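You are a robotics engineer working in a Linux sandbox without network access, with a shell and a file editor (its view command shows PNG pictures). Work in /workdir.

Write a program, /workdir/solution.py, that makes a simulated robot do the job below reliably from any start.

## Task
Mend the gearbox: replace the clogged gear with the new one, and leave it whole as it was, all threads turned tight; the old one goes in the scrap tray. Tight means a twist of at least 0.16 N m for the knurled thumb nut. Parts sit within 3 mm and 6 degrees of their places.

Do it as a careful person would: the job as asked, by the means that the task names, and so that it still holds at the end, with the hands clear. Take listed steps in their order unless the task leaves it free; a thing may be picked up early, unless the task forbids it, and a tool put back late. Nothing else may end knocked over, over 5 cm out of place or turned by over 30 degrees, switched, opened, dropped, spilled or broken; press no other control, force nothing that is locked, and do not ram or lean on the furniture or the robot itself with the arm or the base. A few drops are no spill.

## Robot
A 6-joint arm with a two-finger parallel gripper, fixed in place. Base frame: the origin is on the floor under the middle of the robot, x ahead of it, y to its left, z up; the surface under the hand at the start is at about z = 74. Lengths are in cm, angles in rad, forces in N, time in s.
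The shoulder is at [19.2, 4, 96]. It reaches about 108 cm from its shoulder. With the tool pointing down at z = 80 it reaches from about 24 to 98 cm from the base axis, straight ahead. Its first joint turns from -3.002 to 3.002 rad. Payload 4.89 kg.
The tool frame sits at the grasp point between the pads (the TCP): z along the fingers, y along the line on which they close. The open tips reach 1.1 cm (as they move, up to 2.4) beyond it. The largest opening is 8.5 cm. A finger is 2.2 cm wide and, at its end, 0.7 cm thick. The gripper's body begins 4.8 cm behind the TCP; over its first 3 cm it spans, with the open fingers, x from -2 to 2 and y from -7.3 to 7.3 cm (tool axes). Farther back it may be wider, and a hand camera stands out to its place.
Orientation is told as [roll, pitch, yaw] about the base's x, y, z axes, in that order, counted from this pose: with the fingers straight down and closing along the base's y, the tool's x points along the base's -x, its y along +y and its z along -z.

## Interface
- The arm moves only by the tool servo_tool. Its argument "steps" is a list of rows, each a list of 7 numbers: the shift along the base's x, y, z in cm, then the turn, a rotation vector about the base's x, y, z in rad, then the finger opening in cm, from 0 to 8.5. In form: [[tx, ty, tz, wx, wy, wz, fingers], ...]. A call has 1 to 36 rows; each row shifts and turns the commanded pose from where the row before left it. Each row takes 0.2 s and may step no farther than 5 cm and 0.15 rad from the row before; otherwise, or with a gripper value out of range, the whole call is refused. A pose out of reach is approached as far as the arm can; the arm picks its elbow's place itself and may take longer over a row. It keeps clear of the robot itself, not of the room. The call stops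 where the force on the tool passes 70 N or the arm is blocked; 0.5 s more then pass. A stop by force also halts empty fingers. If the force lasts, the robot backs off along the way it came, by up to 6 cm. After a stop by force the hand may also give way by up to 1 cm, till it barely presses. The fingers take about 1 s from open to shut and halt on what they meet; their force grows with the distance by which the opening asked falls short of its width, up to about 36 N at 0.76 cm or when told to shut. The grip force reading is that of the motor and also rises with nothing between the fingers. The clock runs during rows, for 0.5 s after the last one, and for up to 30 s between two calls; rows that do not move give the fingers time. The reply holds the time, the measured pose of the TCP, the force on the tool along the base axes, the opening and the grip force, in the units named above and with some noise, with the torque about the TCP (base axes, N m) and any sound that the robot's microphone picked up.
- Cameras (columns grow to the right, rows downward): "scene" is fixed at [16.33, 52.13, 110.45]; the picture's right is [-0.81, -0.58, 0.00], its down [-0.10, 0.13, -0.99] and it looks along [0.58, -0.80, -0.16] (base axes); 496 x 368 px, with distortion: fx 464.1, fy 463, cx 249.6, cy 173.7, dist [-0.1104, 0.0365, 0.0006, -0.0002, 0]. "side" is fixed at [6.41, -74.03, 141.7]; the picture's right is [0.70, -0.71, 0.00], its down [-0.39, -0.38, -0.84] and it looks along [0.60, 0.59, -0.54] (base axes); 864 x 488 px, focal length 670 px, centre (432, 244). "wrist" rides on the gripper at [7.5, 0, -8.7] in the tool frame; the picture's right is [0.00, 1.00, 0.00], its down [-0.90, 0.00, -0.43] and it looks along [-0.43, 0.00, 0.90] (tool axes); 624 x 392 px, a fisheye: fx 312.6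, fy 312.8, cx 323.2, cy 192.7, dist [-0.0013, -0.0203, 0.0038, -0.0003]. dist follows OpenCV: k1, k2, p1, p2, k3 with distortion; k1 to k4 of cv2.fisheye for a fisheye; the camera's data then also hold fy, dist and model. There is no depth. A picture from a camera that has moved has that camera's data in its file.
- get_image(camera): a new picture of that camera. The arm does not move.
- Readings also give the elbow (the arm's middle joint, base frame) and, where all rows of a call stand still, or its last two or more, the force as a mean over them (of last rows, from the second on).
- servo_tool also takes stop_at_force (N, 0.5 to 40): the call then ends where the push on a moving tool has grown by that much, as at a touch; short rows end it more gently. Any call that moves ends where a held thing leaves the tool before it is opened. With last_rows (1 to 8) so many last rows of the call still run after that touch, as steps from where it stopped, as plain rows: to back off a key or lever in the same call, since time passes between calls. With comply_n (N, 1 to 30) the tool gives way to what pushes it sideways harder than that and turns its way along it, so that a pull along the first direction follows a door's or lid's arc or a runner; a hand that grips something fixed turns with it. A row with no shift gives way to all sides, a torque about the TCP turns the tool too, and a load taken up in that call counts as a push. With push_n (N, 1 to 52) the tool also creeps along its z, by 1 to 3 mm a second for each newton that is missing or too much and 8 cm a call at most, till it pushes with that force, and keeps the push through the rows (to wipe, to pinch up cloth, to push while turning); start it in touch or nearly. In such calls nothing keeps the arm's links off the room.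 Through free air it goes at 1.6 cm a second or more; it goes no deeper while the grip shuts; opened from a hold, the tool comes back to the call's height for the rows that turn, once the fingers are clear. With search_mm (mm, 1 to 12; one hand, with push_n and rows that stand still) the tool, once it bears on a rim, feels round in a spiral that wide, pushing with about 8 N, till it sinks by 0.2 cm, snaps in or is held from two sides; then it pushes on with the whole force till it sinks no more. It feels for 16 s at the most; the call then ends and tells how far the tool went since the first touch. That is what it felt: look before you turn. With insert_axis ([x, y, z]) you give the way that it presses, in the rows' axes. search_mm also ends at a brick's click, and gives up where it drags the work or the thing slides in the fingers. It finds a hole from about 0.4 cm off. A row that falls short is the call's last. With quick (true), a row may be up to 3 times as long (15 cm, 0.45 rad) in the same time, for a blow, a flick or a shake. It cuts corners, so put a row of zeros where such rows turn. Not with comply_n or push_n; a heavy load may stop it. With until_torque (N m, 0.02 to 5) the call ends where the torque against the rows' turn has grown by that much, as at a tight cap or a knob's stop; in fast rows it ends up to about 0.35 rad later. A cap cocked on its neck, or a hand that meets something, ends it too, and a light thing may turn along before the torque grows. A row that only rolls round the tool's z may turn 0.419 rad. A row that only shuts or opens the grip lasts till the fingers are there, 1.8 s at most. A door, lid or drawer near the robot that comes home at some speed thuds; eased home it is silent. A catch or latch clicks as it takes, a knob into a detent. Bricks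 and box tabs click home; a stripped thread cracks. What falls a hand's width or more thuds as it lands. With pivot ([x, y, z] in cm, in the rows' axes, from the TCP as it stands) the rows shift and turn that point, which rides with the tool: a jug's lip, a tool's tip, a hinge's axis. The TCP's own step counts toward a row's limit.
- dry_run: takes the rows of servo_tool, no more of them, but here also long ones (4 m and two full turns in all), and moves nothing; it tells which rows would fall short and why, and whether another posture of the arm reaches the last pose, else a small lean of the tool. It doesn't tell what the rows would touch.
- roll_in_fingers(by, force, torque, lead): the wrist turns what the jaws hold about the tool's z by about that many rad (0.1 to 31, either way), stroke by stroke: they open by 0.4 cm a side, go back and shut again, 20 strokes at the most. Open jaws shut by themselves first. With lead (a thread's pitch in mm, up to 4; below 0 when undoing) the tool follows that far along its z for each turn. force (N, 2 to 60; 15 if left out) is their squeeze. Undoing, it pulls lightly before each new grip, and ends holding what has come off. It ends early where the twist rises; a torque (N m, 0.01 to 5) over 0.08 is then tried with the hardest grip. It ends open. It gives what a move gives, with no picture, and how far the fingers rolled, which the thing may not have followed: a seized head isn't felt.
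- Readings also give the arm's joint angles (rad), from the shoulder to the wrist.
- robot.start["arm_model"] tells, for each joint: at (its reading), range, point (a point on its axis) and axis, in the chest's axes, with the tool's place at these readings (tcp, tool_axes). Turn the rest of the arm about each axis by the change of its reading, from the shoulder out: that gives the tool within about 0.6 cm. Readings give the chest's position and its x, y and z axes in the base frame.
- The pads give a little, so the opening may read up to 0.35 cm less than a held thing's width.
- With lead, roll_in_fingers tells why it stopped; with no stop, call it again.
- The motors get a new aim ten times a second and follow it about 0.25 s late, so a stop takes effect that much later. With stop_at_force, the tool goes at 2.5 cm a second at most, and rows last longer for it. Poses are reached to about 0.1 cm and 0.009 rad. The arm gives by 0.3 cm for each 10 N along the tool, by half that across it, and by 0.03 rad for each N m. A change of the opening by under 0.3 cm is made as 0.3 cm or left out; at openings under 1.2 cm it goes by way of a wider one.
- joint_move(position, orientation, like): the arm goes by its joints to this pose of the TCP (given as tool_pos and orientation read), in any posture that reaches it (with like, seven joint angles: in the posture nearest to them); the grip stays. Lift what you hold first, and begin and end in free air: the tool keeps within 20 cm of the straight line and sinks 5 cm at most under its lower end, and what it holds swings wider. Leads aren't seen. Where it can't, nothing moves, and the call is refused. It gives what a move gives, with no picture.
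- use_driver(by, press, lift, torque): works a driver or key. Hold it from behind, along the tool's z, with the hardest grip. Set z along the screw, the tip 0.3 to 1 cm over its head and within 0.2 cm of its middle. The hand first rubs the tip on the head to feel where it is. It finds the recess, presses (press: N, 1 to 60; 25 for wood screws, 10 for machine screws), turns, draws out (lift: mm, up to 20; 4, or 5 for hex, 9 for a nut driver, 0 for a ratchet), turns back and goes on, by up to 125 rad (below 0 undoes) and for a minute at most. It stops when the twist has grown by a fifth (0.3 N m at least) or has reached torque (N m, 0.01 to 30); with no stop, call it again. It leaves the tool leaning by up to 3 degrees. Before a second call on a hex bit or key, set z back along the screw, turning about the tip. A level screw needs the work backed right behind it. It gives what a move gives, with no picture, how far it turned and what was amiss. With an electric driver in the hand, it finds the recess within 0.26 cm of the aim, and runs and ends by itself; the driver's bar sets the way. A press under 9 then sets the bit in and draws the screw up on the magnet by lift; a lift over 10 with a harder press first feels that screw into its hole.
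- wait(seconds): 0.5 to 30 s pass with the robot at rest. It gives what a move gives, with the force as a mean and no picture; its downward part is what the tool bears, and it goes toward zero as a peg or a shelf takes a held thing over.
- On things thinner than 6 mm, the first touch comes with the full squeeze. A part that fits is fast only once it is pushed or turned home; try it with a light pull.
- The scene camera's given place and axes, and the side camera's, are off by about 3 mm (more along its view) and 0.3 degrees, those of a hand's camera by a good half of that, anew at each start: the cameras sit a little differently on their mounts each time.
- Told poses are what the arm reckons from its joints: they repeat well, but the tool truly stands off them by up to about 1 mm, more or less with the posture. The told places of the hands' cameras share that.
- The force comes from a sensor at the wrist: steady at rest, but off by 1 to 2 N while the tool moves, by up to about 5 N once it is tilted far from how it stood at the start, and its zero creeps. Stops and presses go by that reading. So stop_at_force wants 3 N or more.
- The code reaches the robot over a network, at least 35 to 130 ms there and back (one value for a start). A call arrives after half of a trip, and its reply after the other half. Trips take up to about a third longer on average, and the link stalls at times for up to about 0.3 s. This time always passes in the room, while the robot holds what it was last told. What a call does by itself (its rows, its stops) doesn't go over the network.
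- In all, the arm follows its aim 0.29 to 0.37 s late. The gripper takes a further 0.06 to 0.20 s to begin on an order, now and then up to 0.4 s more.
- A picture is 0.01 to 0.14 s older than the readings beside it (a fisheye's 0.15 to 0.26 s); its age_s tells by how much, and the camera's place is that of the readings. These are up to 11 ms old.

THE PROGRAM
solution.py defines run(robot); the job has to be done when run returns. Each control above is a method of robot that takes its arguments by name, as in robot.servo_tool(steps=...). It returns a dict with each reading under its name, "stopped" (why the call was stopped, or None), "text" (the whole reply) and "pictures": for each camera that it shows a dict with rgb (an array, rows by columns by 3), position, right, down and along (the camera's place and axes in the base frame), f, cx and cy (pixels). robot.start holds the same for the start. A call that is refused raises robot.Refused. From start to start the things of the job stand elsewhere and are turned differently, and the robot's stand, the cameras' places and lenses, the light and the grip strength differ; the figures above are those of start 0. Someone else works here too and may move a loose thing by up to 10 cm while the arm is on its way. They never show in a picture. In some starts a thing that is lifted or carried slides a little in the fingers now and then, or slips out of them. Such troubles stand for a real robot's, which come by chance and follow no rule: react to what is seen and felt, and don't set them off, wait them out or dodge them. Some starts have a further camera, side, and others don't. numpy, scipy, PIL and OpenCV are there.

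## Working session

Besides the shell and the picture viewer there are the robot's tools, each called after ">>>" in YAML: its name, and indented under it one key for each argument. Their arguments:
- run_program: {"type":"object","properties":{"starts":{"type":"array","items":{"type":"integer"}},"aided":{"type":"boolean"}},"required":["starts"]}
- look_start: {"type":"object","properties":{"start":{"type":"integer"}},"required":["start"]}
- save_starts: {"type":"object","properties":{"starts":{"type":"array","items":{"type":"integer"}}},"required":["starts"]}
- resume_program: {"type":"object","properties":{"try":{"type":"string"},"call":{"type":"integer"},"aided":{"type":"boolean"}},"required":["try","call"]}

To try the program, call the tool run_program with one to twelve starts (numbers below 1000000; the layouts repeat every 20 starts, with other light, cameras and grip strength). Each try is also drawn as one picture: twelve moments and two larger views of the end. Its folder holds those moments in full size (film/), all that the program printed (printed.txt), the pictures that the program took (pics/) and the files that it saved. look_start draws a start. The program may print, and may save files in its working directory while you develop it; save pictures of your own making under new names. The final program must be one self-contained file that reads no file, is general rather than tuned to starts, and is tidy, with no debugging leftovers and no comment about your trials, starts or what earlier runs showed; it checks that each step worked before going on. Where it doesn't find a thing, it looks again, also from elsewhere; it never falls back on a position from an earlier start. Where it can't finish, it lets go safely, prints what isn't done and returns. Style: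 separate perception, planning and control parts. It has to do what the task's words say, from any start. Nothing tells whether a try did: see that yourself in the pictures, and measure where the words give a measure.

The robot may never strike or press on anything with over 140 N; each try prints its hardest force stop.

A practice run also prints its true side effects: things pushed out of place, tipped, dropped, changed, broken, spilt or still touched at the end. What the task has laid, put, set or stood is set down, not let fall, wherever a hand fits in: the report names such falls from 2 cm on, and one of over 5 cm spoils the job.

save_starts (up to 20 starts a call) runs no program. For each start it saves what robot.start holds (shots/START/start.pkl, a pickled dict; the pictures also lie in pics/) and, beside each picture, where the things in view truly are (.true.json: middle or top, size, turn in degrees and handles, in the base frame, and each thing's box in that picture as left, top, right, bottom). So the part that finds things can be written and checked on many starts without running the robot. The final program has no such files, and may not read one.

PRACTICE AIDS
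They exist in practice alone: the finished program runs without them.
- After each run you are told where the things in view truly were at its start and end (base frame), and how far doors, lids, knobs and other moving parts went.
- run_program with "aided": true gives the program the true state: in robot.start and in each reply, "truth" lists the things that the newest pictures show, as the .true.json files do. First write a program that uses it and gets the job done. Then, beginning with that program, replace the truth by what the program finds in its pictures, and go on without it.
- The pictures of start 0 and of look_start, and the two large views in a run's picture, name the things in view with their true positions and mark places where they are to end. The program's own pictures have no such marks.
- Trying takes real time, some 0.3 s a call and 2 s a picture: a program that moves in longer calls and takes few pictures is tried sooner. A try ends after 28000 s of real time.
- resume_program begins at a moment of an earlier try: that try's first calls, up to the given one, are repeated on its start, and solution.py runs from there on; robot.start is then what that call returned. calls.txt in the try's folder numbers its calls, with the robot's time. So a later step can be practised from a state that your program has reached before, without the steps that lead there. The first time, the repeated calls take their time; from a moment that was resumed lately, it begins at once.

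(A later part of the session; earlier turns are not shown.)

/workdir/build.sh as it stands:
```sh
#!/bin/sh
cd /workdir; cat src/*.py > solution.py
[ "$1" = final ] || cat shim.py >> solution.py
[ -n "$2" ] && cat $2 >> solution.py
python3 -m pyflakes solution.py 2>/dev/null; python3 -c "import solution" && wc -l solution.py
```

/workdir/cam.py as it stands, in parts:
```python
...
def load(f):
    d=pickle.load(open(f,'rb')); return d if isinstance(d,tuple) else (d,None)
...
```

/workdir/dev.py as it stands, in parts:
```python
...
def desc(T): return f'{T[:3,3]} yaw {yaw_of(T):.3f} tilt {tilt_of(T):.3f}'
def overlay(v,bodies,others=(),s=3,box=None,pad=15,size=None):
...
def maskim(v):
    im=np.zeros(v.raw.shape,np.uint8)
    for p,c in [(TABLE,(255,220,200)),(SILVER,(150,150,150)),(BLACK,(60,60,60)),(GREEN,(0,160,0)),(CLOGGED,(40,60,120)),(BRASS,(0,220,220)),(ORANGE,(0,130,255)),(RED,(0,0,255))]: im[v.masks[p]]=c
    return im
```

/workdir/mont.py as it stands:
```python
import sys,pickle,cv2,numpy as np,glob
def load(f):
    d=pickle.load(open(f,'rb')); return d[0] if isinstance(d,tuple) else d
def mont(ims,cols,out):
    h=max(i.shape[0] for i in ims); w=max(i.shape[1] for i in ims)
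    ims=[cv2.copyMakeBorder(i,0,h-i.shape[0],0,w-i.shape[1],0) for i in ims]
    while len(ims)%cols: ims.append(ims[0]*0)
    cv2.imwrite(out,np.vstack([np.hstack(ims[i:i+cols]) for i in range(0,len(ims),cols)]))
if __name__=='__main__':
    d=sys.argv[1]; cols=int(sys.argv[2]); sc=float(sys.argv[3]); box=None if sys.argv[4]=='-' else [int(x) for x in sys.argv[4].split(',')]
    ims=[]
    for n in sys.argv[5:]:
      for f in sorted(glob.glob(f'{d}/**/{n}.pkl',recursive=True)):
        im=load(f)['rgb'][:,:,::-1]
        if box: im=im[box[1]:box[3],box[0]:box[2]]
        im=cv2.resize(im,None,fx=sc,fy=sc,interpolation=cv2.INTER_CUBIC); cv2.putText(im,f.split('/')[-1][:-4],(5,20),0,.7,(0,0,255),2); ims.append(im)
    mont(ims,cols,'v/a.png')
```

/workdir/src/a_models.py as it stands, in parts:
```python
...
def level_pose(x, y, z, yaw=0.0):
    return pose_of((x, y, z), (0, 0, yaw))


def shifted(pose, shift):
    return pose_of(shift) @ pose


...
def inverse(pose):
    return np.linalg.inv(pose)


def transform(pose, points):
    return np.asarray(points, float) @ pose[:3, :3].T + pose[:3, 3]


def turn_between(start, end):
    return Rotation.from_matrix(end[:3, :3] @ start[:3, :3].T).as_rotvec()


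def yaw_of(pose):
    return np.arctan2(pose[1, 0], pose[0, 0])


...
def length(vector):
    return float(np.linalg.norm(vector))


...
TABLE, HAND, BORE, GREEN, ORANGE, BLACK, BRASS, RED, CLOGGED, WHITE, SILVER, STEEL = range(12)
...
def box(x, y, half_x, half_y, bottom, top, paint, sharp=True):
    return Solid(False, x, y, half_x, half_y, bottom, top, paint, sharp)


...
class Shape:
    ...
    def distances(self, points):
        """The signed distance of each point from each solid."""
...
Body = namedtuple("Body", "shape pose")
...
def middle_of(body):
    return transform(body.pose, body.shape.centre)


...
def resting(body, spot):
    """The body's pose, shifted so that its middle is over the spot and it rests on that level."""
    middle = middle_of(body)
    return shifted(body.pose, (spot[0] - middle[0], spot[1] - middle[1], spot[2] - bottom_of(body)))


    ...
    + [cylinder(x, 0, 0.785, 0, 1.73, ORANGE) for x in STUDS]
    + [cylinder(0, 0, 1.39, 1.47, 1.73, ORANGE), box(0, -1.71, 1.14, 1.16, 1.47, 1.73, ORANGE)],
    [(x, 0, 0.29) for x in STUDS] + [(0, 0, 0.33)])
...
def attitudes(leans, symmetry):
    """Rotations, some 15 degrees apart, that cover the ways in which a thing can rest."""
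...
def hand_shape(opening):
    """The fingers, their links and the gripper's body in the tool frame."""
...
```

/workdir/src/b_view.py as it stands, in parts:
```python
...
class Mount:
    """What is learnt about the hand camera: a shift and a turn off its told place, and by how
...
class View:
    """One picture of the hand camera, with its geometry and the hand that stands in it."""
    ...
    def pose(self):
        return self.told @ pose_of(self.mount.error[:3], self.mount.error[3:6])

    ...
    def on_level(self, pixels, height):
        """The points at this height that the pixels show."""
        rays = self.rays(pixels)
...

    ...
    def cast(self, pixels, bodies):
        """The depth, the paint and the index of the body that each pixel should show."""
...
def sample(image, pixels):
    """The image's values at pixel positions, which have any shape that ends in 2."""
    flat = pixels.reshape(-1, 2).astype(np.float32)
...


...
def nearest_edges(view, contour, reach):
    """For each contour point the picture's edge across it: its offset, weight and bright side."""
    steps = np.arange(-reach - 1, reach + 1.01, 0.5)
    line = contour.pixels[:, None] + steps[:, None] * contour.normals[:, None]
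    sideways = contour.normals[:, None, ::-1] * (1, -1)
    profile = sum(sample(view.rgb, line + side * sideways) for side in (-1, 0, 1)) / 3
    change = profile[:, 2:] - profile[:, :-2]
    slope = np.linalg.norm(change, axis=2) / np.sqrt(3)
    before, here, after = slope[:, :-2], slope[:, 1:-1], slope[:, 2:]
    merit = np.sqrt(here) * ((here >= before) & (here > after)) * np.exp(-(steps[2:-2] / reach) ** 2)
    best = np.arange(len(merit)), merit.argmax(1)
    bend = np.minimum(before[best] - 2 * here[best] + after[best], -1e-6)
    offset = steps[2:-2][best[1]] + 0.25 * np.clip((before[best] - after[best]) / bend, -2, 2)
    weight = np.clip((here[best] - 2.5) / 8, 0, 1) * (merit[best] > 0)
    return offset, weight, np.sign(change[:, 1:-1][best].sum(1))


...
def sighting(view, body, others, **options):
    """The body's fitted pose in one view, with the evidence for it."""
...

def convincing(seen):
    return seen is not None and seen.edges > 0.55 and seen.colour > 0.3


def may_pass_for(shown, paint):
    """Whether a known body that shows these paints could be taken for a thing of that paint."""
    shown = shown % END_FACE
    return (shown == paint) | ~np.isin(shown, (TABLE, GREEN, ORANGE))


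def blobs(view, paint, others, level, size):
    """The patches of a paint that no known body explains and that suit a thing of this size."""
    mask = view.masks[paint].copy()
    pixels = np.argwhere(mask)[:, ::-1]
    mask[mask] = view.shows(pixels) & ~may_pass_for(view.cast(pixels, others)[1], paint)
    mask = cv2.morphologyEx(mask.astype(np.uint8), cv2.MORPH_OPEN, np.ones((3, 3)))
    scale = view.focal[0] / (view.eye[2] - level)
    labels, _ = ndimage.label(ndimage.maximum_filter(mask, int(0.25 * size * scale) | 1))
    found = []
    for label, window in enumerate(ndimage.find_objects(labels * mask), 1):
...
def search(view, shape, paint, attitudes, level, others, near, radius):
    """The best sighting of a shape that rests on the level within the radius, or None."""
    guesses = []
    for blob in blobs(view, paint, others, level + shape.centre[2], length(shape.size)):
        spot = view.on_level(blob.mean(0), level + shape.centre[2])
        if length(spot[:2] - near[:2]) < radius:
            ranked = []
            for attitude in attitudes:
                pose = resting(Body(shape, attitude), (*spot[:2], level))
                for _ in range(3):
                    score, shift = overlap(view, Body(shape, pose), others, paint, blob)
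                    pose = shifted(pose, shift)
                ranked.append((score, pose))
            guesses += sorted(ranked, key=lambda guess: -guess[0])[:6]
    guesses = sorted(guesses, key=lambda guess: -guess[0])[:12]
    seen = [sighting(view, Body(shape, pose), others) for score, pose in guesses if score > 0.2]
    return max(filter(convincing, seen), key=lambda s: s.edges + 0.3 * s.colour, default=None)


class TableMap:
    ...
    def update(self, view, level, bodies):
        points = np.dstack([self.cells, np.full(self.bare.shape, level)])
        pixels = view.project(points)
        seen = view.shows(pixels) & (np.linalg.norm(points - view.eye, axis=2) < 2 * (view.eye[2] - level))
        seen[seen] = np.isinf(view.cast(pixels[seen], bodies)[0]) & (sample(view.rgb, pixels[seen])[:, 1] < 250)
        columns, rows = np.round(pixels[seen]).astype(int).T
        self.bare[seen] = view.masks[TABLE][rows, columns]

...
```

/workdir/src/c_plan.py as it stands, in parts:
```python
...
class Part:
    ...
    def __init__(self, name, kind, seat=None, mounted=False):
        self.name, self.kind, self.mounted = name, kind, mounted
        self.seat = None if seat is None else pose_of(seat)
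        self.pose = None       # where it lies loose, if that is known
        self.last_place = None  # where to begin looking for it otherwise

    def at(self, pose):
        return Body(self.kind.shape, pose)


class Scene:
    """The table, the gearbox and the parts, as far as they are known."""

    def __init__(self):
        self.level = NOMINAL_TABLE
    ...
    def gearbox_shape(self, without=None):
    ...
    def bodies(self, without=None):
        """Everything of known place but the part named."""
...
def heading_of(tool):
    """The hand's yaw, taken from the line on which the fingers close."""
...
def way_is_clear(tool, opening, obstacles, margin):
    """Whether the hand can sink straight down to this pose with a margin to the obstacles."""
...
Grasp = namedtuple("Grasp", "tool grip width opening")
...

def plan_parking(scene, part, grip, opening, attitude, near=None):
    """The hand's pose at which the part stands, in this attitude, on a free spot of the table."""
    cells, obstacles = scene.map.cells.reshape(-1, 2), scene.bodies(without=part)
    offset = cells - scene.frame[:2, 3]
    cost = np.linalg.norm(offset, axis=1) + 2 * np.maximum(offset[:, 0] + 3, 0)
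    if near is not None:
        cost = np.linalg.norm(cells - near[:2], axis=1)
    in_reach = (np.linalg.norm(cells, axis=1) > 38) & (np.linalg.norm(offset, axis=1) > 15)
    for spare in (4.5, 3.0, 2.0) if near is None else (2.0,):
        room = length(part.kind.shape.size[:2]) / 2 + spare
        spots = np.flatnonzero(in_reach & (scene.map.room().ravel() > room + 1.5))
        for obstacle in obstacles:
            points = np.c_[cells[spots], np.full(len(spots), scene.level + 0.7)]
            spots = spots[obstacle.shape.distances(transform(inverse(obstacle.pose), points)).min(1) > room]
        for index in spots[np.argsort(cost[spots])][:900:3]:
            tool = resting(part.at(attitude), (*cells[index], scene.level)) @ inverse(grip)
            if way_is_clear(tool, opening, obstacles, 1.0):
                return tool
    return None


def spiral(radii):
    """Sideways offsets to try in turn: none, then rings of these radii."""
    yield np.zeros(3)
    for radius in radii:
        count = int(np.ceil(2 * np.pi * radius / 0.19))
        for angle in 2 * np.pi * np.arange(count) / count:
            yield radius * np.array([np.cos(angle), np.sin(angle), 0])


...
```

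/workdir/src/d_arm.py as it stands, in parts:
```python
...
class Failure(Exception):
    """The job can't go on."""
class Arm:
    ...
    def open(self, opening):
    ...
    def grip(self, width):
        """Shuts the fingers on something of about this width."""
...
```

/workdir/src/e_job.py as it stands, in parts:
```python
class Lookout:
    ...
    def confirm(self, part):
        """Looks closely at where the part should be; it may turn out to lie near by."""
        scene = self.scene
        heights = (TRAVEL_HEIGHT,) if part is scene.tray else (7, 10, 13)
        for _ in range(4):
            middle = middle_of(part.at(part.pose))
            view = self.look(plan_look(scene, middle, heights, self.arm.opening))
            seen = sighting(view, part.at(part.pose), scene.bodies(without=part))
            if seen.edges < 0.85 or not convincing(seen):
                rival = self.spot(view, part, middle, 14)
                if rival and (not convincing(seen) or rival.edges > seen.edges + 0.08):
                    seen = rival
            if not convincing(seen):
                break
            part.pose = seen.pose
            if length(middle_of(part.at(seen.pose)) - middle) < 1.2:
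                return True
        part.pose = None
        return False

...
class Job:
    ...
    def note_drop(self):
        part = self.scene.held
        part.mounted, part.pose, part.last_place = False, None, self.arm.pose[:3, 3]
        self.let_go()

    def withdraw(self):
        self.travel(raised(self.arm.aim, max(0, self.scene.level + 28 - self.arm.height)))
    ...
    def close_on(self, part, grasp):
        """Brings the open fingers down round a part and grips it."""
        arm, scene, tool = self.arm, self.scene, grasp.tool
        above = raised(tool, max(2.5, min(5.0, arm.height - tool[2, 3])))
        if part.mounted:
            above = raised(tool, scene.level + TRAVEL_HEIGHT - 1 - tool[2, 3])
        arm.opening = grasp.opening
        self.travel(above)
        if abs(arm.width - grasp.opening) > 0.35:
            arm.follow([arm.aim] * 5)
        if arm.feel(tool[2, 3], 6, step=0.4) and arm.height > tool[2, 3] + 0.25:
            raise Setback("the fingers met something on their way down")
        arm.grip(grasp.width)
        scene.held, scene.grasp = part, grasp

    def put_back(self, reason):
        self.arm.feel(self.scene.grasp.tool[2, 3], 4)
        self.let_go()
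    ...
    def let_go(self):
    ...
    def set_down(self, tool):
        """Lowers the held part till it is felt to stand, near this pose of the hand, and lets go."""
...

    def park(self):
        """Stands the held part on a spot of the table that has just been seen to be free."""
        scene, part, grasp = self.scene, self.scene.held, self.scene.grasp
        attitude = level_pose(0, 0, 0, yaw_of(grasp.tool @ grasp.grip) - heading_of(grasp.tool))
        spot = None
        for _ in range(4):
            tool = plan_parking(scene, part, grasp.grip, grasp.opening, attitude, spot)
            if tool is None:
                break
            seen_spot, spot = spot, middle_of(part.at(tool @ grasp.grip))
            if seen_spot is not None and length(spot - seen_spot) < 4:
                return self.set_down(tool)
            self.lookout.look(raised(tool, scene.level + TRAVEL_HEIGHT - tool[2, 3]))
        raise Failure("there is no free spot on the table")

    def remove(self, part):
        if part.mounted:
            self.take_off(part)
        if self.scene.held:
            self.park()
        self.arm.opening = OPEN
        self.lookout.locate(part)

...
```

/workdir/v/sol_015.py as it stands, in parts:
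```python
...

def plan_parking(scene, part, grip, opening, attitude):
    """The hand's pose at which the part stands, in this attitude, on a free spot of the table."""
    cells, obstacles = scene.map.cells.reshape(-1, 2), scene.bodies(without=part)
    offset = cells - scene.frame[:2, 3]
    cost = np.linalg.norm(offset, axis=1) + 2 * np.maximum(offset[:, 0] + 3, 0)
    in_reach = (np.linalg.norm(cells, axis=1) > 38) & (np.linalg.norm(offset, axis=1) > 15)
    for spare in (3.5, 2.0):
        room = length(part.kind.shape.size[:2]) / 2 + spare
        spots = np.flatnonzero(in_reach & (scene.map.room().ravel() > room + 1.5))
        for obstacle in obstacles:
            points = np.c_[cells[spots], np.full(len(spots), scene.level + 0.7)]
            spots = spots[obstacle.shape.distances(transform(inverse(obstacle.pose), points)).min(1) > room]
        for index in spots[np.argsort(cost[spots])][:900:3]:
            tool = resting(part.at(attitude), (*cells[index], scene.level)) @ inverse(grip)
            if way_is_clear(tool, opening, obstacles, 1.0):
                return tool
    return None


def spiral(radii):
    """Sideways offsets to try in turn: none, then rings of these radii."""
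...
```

```bash
cd /workdir && cat >> dev.py <<'EOF'
def restore(f):
    p,st=pickle.load(open(f,'rb')); s=Scene(); s.frame,s.level=st['frame'],st['level']
    s.map.bare=np.unpackbits(st['bare'])[:s.map.bare.size].reshape(s.map.bare.shape).astype(bool)
    for q in s.parts:
        vars(q).update(st['parts'][q.name])
        if q.name==st['held']: s.held=q
    s.grasp=st['grasp'] and Grasp(*st['grasp']); m=Mount(); m.error=st['mount']; v=None
    if p is not None:
        v=View(p,m,Body(hand_shape(round(st['width'],1)),st['tool']),[s.held.at(st['tool']@s.grasp.grip)] if s.held else []); v.raw=np.asarray(p['rgb'])
    return s,v,st
def mapim(s,k=3):
    im=np.dstack([s.map.bare*200]*3).astype(np.uint8); im=cv2.resize(im,None,fx=k,fy=k,interpolation=cv2.INTER_NEAREST)
    for b in s.bodies():
        q=((transform(b.pose,b.shape.skeleton)[:,:2]-s.map.cells[0,0])/s.map.CELL*k+k/2).astype(int); im[q[:,0],q[:,1]]=(0,0,255)
    return np.ascontiguousarray(im[::-1,::-1])
EOF
cat > t3.py <<'EOF'
from dev import *
ims=[]
for r in ['018_start0','018_start1']:
    fs=sorted(glob.glob(f'runs/{r}/p0*.pkl'))
    for f in (fs[7],fs[-1]):
        s,v,st=restore(f); ims.append(mapim(s,2))
    print(len(fs))
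    ims.append(v.raw[:,:,::-1]); ims.append(maskim(v))
mont(ims,2,'v/a.png')
EOF
python3 t3.py; grep -n "" runs/018_start1/printed.txt | sed -n 1,30p | cut -c1-200
```

```text
27
31
1:[0.0] == s01 find the things
2:[59.6] gearbox True [ 57.922 -10.012  74.03 ] yaw 0.002 tilt 0.000 [ 0.056 -0.054 -0.151 -0.003 -0.001  0.     0.033]
3:   p9 spot scrap tray: [ 64.101 -39.505  74.037] yaw -0.004 tilt 0.000 e 0.86 c 0.99
4:   p9 spot new gear: [ 66.75  -17.155  74.029] yaw 0.000 tilt 0.000 e 0.96 c 0.93
5:[71.6]   touch(3) at [52.51, -23.98, 76.39] left 0.97 [0.1, 0.5, 0.9]
6:[73.0] felt 74.0 [ 57.922 -10.013  74.   ] yaw 0.002 tilt 0.000 [ 0.056 -0.067 -0.125 -0.003 -0.001  0.     0.031]
7:[73.0] == s02 take off the second thumb nut
8:[84.3] grip 2.35 33.0 miss [-0.008 -0.003  0.03 ]
9:[170.5]   pull True 88.78 [-0.4, 0.8, -0.8]
10:[184.2]   touch(3.5) at [52.47, -24.09, 77.98] left 1.23 [-0.3, 0.5, 0.4]
11:   p11 confirm: d [ 0.063 -0.078  0.005] w [-0.    -0.    -0.001] e 0.81 c 0.76
12:   p11 spot second thumb nut: [ 52.562 -24.078  74.005] yaw -0.001 tilt 0.000 e 0.81 c 0.76
13:[187.1] located second thumb nut [ 52.563 -24.078  75.24 ] yaw -0.001 tilt 0.00 [([52.6, -24.0, 75.2], -101.0, 0), ([62.2, -10.0, 85.2], -90.0, 0)]
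14:[187.1] == s03 take off the first thumb nut
15:[197.4] grip 2.35 33.9 miss [ 0.001 -0.041  0.06 ]
16:[283.5]   pull True 88.78 [-1.1, 0.7, -0.7]
17:[297.3]   touch(3.5) at [54.01, 4.5, 77.9] left 1.15 [-0.8, 0.5, 0.4]
18:   p13 confirm: d [0.027 0.036 0.003] w [ 0.  0. -0.] e 0.75 c 0.76
19:   p13 spot first thumb nut: [54.028  4.536 74.003] yaw -0.000 tilt 0.000 e 0.76 c 0.76
20:[300.2] located first thumb nut [54.027  4.536 75.238] yaw -0.000 tilt 0.00 [([52.6, -24.0, 75.2], -101.0, 0), ([54.1, 4.6, 75.2], -105.0, 0)]
21:[300.2] == s04 take off the fan bracket
22:[311.1] grip 4.0 33.6 miss [ 0.032 -0.008  0.05 ]
23:   p14 on_seat large gear: d [0. 0. 0.] w [0. 0. 0.] e 0.00 c 0.00 [([58.0, -9.9, 82.4], -90.0, 0)]
24:   p14 on_seat gear cover: d [ 0.047  0.025 -0.044] w [ 0.     0.004 -0.001] e 0.89 c 0.87 [([58.0, -9.9, 82.6], -90.0, 0)]
25:[324.1]   touch(3.5) at [41.53, -16.06, 76.55] left 1.05 [-0.7, 0.3, 0.6]
26:   p16 confirm: d [ 0.042 -0.031 -0.015] w [ 0.     0.    -0.004] e 0.96 c 0.93
27:[327.0] located fan bracket [ 41.542 -16.031  74.66 ] yaw -0.004 tilt 0.00 [([41.6, -16.0, 74.7], -90.0, 0)]
28:[327.0] == s05 take off the gear cover
29:[339.2] grip 5.4 33.6 miss [ 0.052 -0.013 -0.   ]
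30:   p17 on_seat filament guide: d [ 0.016 -0.001 -0.015] w [ 0.    -0.003  0.001] e 0.91 c 0.61 [([58.0, -10.7, 80.7], -90.0, 0)]
```

View /workdir/v/a.png

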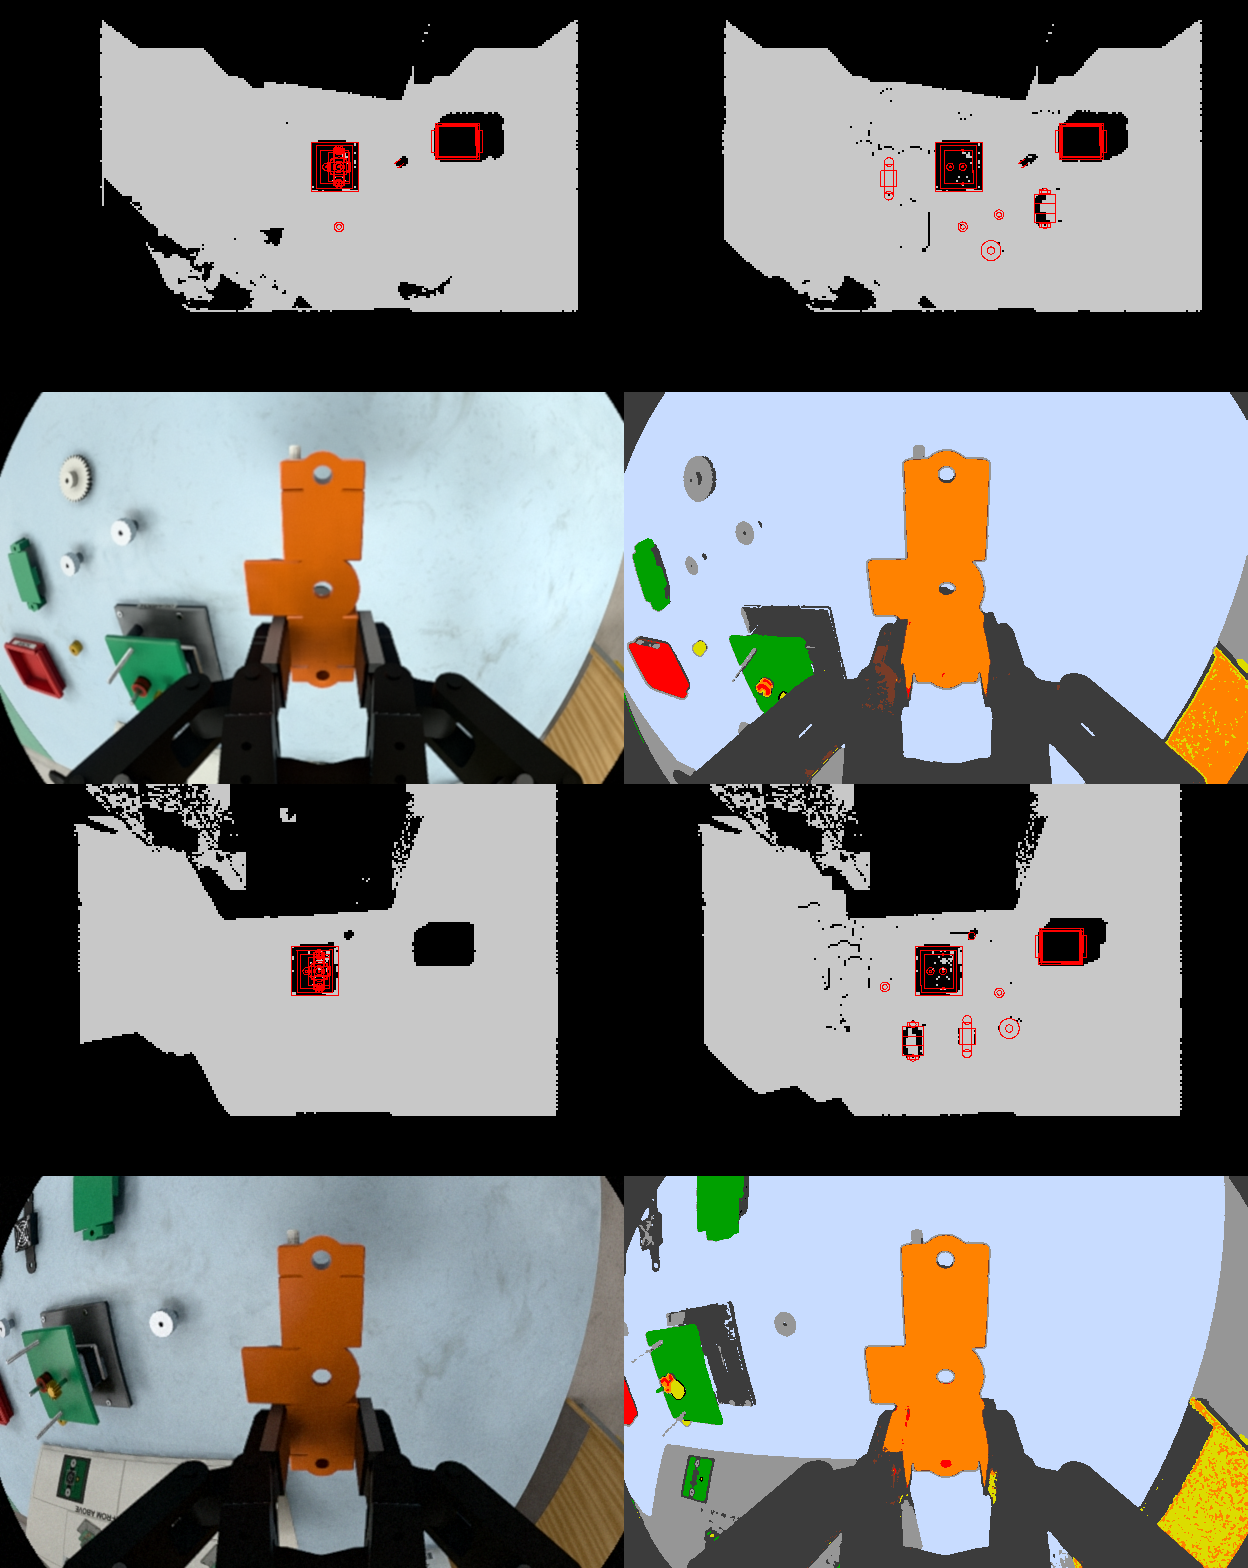

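```bash
cd /workdir && cat > t3.py <<'EOF'
from dev import *
ims=[]
s,v,st=restore('runs/018_start0/p020.pkl'); w=s.stack[2]
ims.append(overlay(v,[w.at(w.pose)],s=8,size=600))
s,v,st=restore('runs/018_start0/p022.pkl')
ims.append(overlay(v,v.carried,s=4,size=600,pad=30) if 0 else None); c=v.carried; v.carried=(); ims[-1]=overlay(v,c,s=4,size=600,pad=30)
s,v,st=restore('runs/018_start0/p016.pkl'); print(st['truth'])
ims.append(overlay(v,[s.tray.at(s.tray.pose)],s=5,size=600))
s,v,st=restore('runs/018_start0/p008.pkl')
ims.append(overlay(v,[s.tray.at(level_pose(69,-45,74))],s=5,size=600))
mont(ims,2,'v/a.png')
for i in range(1,8):
    p,st=pickle.load(open(f'runs/018_start1/p{i:03d}.pkl','rb')); print(i,st['time'],st['tool'][:3,3],st['caller'][-3:])
EOF
python3 t3.py
```

```text
[{'name': 'new gear', 'centre': [63.8, -30.4, 74.7], 'size': [1.8, 1.8, 1.4], 'yaw': 106.0, 'tilt': 0, 'foot_top_z': [74.0, 75.4]}, {'name': 'filament guide', 'centre': [63.0, -15.7, 80.7], 'size': [4.3, 10.0, 1.8], 'yaw': -90.0, 'tilt': 0, 'foot_top_z': [79.8, 81.5]}, {'name': 'large reduction gear', 'centre': [63.0, -14.9, 82.4], 'size': [5.1, 5.1, 1.8], 'yaw': -90.0, 'tilt': 0, 'foot_top_z': [81.5, 83.3]}, {'name': 'gear cover', 'centre': [52.5, -35.5, 75.1], 'size': [5.4, 10.0, 2.2], 'yaw': -90.0, 'tilt': 0, 'foot_top_z': [74.0, 76.1]}, {'name': 'bracket fan', 'centre': [60.0, 3.5, 74.7], 'size': [4.0, 10.6, 1.4], 'yaw': -90.0, 'tilt': 0, 'foot_top_z': [74.0, 75.4]}, {'name': 'knurled thumb nut', 'centre': [48.1, -15.0, 75.2], 'size': [2.4, 2.4, 2.5], 'yaw': -99.0, 'tilt': 0, 'foot_top_z': [74.0, 76.5]}, {'name': 'knurled thumb nut', 'centre': [51.0, -24.0, 75.2], 'size': [2.4, 2.4, 2.5], 'yaw': -102.0, 'tilt': 0, 'foot_top_z': [74.0, 76.5]}, {'name': 'clogged gear', 'centre': [63.0, -15.0, 80.5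], 'size': [1.8, 1.8, 1.4], 'yaw': -90.0, 'tilt': 0, 'foot_top_z': [79.8, 81.2]}, {'name': 'scrap tray', 'top': [69.0, -45.0, 74.4], 'size': [9.4, 7.4], 'yaw': -90.0}, {'name': 'scrap tray', 'centre': [69.0, -45.0, 75.5], 'size': [12.8, 9.0, 3.0], 'yaw': -90.0, 'tilt': 0, 'foot_top_z': [74.0, 77.0]}]
1 0.0 [ 25.79 -40.62 103.99] ['survey', 'find_gearbox', 'look']
2 5.1 [ 58.02 -14.99 109.97] ['survey', 'find_gearbox', 'look']
3 16.1 [ 58.01  20.04 109.93] ['survey', 'find_gearbox', 'look']
4 26.8 [ 57.99 -50.03 110.03] ['survey', 'find_gearbox', 'look']
5 34.4 [ 75.05 -15.06 110.  ] ['survey', 'find_gearbox', 'look']
6 41.2 [ 57.98 -10.1  107.97] ['g', 'measure_gearbox', 'look']
7 46.0 [ 57.83 -10.15  92.3 ] ['g', 'measure_gearbox', 'look']
```

View /workdir/v/a.png

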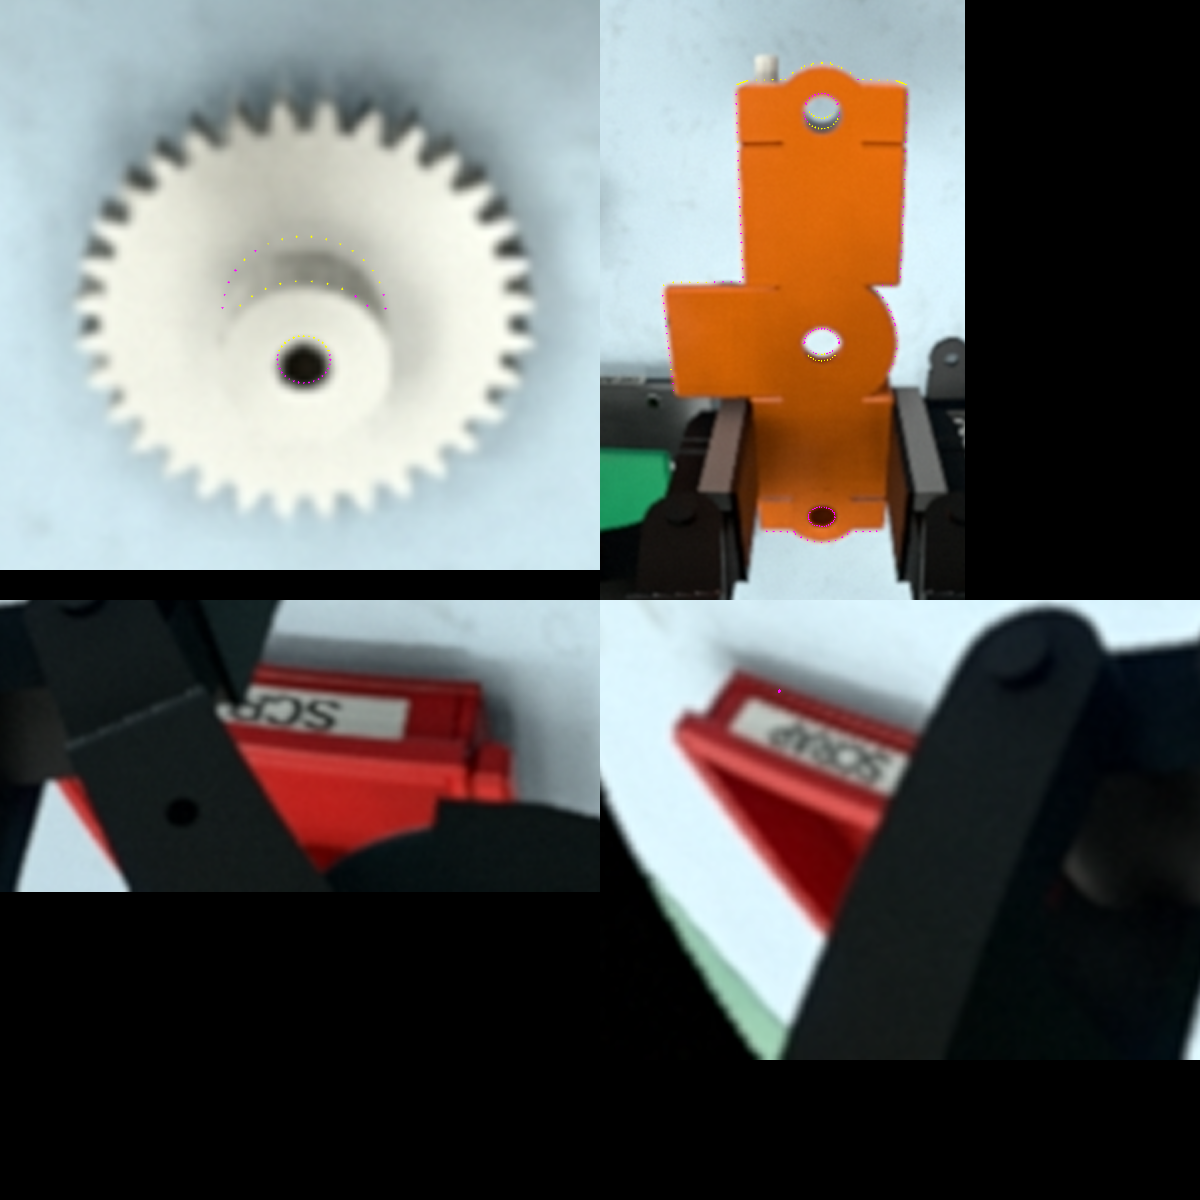

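```bash
cd /workdir && cat > t3.py <<'EOF'
from dev import *
ims=[]
for i in (1,2,4,5):
    s,v,st=restore(f'runs/018_start1/p{i:03d}.pkl'); sh=s.gearbox_shape()
    t=time.time()
    bl=blobs(v,GREEN,[],74+sh.centre[2],length(sh.size)); print(i,[(len(b),v.on_level(b.mean(0),80)) for b in bl])
    r=search(v,sh,GREEN,attitudes([0],1),74,[],v.eye,70); print(r and (desc(r.pose),r.edges,r.colour),time.time()-t)
    r=sighting(v,Body(sh,level_pose(58,-10,74)),[]); print('  from truth',desc(r.pose),r.edges,r.colour)
    ims.append(overlay(v,[Body(sh,r.pose)],s=1,box=[0,0,624,392]))
mont(ims,2,'v/a.png')
EOF
python3 t3.py
```

```text
1 []
None 0.056887149810791016
  from truth [ 58. -10.  74.] yaw 0.000 tilt 0.000 0.0 0.0
2 [(2831, array([56.607, -8.353, 80.   ])), (945, array([ 74.038, -16.385,  80.   ])), (998, array([88.196,  1.   , 80.   ]))]
('[56.939 -9.774 73.997] yaw 0.001 tilt 0.000', 0.5783730158730159, 0.5567164179104478) 6.377172231674194
  from truth [ 57.852 -10.069  74.003] yaw 0.002 tilt 0.000 0.9656319290465631 0.665158371040724
4 [(466, array([ 93.189, -68.279,  80.   ]))]
None 3.0523829460144043
  from truth [57.788 -9.882 74.   ] yaw 0.001 tilt 0.001 0.9675675675675676 0.7708333333333334
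5 [(957, array([62.564, -8.774, 80.   ])), (5437, array([ 86.697, -68.453,  80.   ])), (994, array([ 74.957, -16.266,  80.   ])), (3486, array([86.852,  5.89 , 80.   ])), (302, array([ 92.341, -24.473,  80.   ]))]
('[ 57.972 -10.091  74.   ] yaw 0.003 tilt 0.000', 0.9814814814814815, 0.7517006802721088) 4.3915629386901855
  from truth [ 57.972 -10.09   74.   ] yaw 0.003 tilt 0.000 0.9814814814814815 0.7517006802721088
```

View /workdir/v/a.png

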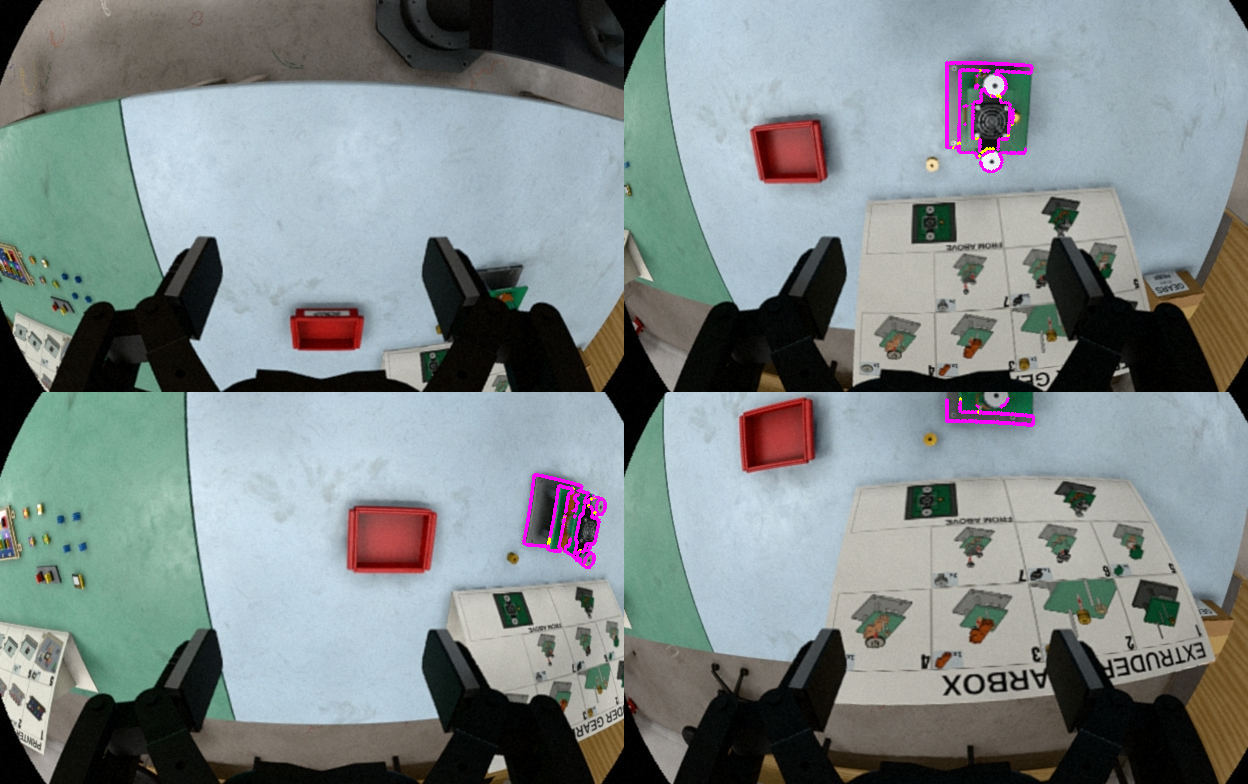

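```bash
cd /workdir && cat > ed.py <<'EOF'
def sub(f,a,b):
    f='/workdir/'+(f if '.' in f else {'a':'src/a_models.py','b':'src/b_view.py','c':'src/c_plan.py','d':'src/d_arm.py','e':'src/e_job.py'}[f])
    s=open(f).read(); assert s.count(a)==1,(f,s.count(a),a); open(f,'w').write(s.replace(a,b))
def between(f,a,b,new):
    f='/workdir/'+(f if '.' in f else {'a':'src/a_models.py','b':'src/b_view.py','c':'src/c_plan.py','d':'src/d_arm.py','e':'src/e_job.py'}[f])
    s=open(f).read(); assert s.count(a)==1,(f,s.count(a),a); i=s.index(a); j=s.index(b,i+len(a)) if b else len(s); open(f,'w').write(s[:i]+new+s[j:])
EOF
python3 - <<'EOF'
from ed import *
sub('b','''def convincing(seen):
    return seen is not None and seen.edges > 0.55 and seen.colour > 0.3
''','''def convincing(seen):
    return seen is not None and seen.edges > 0.55 and seen.colour > 0.3


def merit(seen):
    return seen.edges + 0.3 * seen.colour


def polished(view, shape, seen, others):
    """Fits a sighting anew from a few pixels off to each side for as long as that improves it."""
    step = 6 * length(seen.pose[:3, 3] - view.eye) / view.focal[0]
    while 0.3 < seen.edges < 0.85:
        rival = max((sighting(view, Body(shape, shifted(seen.pose, (x, y, 0))), others)
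                     for x, y in ((step, 0), (-step, 0), (0, step), (0, -step))), key=merit)
        if merit(rival) < merit(seen) + 0.03:
            break
        seen = rival
    return seen
''')
sub('b','''    merit = np.sqrt(here) * ((here >= before) & (here > after)) * np.exp(-(steps[2:-2] / reach) ** 2)
    best = np.arange(len(merit)), merit.argmax(1)''','''    appeal = np.sqrt(here) * ((here >= before) & (here > after)) * np.exp(-(steps[2:-2] / reach) ** 2)
    best = np.arange(len(appeal)), appeal.argmax(1)''')
sub('b',"(merit[best] > 0)","(appeal[best] > 0)")
sub('b','''    return max(filter(convincing, seen), key=lambda s: s.edges + 0.3 * s.colour, default=None)''',
'''    seen = [polished(view, shape, candidate, others) for candidate in sorted(seen, key=merit)[-2:]]
    return max(filter(convincing, seen), key=merit, default=None)''')
sub('b','''        seen[seen] = np.isinf(view.cast(pixels[seen], bodies)[0]) & (sample(view.rgb, pixels[seen])[:, 1] < 250)
''','''        hidden = np.zeros_like(seen)
        hidden[seen] = np.isfinite(view.cast(pixels[seen], bodies)[0])
        seen &= ~ndimage.binary_dilation(hidden, iterations=3)
        seen[seen] = sample(view.rgb, pixels[seen])[:, 1] < 250
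''')
sub('a','''box(0, -1.71, 1.14, 1.16, 1.47, 1.73, ORANGE)],''','''box(0, -1.71, 1.14, 1.16, 1.47, 1.73, ORANGE),
       box(-4.95, -0.95, 0.3, 0.2, 0.5, 0.9, WHITE, sharp=False)],''')
between('c','def plan_parking','def spiral','''def plan_parking(scene, part, grip, opening, attitude):
    """The hand's pose at which the part stands, in this attitude, on a free spot of the table."""
    cells, obstacles = scene.map.cells.reshape(-1, 2), scene.bodies(without=part)
    offset = cells - scene.frame[:2, 3]
    cost = np.linalg.norm(offset, axis=1) + 2 * np.maximum(offset[:, 0] + 3, 0)
    in_reach = (np.linalg.norm(cells, axis=1) > 38) & (np.linalg.norm(offset, axis=1) > 15)
    for spare in (4.5, 3.0, 1.5):
        room = length(part.kind.shape.size[:2]) / 2 + spare
        spots = np.flatnonzero(in_reach & (scene.map.room().ravel() > room + 1.0))
        for obstacle in obstacles:
            points = np.c_[cells[spots], np.full(len(spots), scene.level + 0.7)]
            spots = spots[obstacle.shape.distances(transform(inverse(obstacle.pose), points)).min(1) > room]
        for index in spots[np.argsort(cost[spots])][:900:3]:
            tool = resting(part.at(attitude), (*cells[index], scene.level)) @ inverse(grip)
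            if way_is_clear(tool, opening, obstacles, 1.0):
                return tool
    return None


''')
sub('c','''        self.pose = None       # where it lies loose, if that is known
        self.last_place = None  # where to begin looking for it otherwise
''','''        self.pose = None        # where it lies loose, if that is known
        self.placed = None      # where the hand has set it down
        self.last_place = None  # where to begin looking for it
''')
between('e','    def park(self):','    def remove','''    def park(self):
        """Stands the held part on a free spot of the table."""
        part, grasp = self.scene.held, self.scene.grasp
        attitude = level_pose(0, 0, 0, yaw_of(grasp.tool @ grasp.grip) - heading_of(grasp.tool))
        tool = plan_parking(self.scene, part, grasp.grip, grasp.opening, attitude)
        if tool is None:
            raise Failure("there is no free spot on the table")
        self.set_down(tool)

''')
sub('e','''        self.let_go()
        part.pose = tool @ self.scene.grasp.grip
''','''        part.pose = part.placed = shifted(tool, (*(arm.pose - tool)[:2, 3], 0)) @ self.scene.grasp.grip
        self.let_go()
''')
sub('e','''        arm.grip(grasp.width)
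        scene.held, scene.grasp = part, grasp
''','''        arm.grip(grasp.width)
        # The fingers centre the part along the line on which they close, but not across it.
        miss = (arm.pose - tool)[:3, 3] @ tool[:3, 0]
        scene.held, scene.grasp = part, grasp._replace(grip=shifted(grasp.grip, (-miss, 0, 0)))
''')
sub('e','''            part.pose = seen.pose
            if length(middle_of(part.at(seen.pose)) - middle) < 1.2:
''','''            part.pose = part.placed if part.lies_as_placed(seen.pose) else seen.pose
            if length(middle_of(part.at(seen.pose)) - middle) < 1.2:
''')
sub('c','''        return Body(self.kind.shape, pose)
''','''        return Body(self.kind.shape, pose)

    def lies_as_placed(self, pose):
        """Whether a measured pose agrees with the one, known more exactly, in which it was set down."""
        return (self.placed is not None and length((pose - self.placed)[:3, 3]) < 0.17
                and length(turn_between(self.placed, pose)) < 0.02)
''')
EOF
python3 t3.py; ./build.sh
```

```text
1 []
None 0.053965091705322266
  from truth [ 58. -10.  74.] yaw 0.000 tilt 0.000 0.0 0.0
2 [(2831, array([56.607, -8.353, 80.   ])), (945, array([ 74.038, -16.385,  80.   ])), (998, array([88.196,  1.   , 80.   ]))]
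('[ 57.855 -10.068  74.001] yaw 0.003 tilt 0.000', 0.9646772228989038, 0.6666666666666666) 10.037001371383667
  from truth [ 57.854 -10.069  74.003] yaw 0.003 tilt 0.000 0.9690265486725663 0.6666666666666666
4 [(466, array([ 93.189, -68.279,  80.   ]))]
None 7.029371023178101
  from truth [57.789 -9.881 74.   ] yaw 0.001 tilt 0.001 0.9654054054054054 0.7738095238095238
5 [(957, array([62.564, -8.774, 80.   ])), (5437, array([ 86.697, -68.453,  80.   ])), (994, array([ 74.957, -16.266,  80.   ])), (3486, array([86.852,  5.89 , 80.   ])), (302, array([ 92.341, -24.473,  80.   ]))]
('[ 57.972 -10.091  74.   ] yaw 0.003 tilt 0.000', 0.9814814814814815, 0.7517006802721088) 5.096701622009277
  from truth [ 57.972 -10.09   74.   ] yaw 0.003 tilt 0.000 0.9814814814814815 0.7517006802721088
1511 solution.py
```

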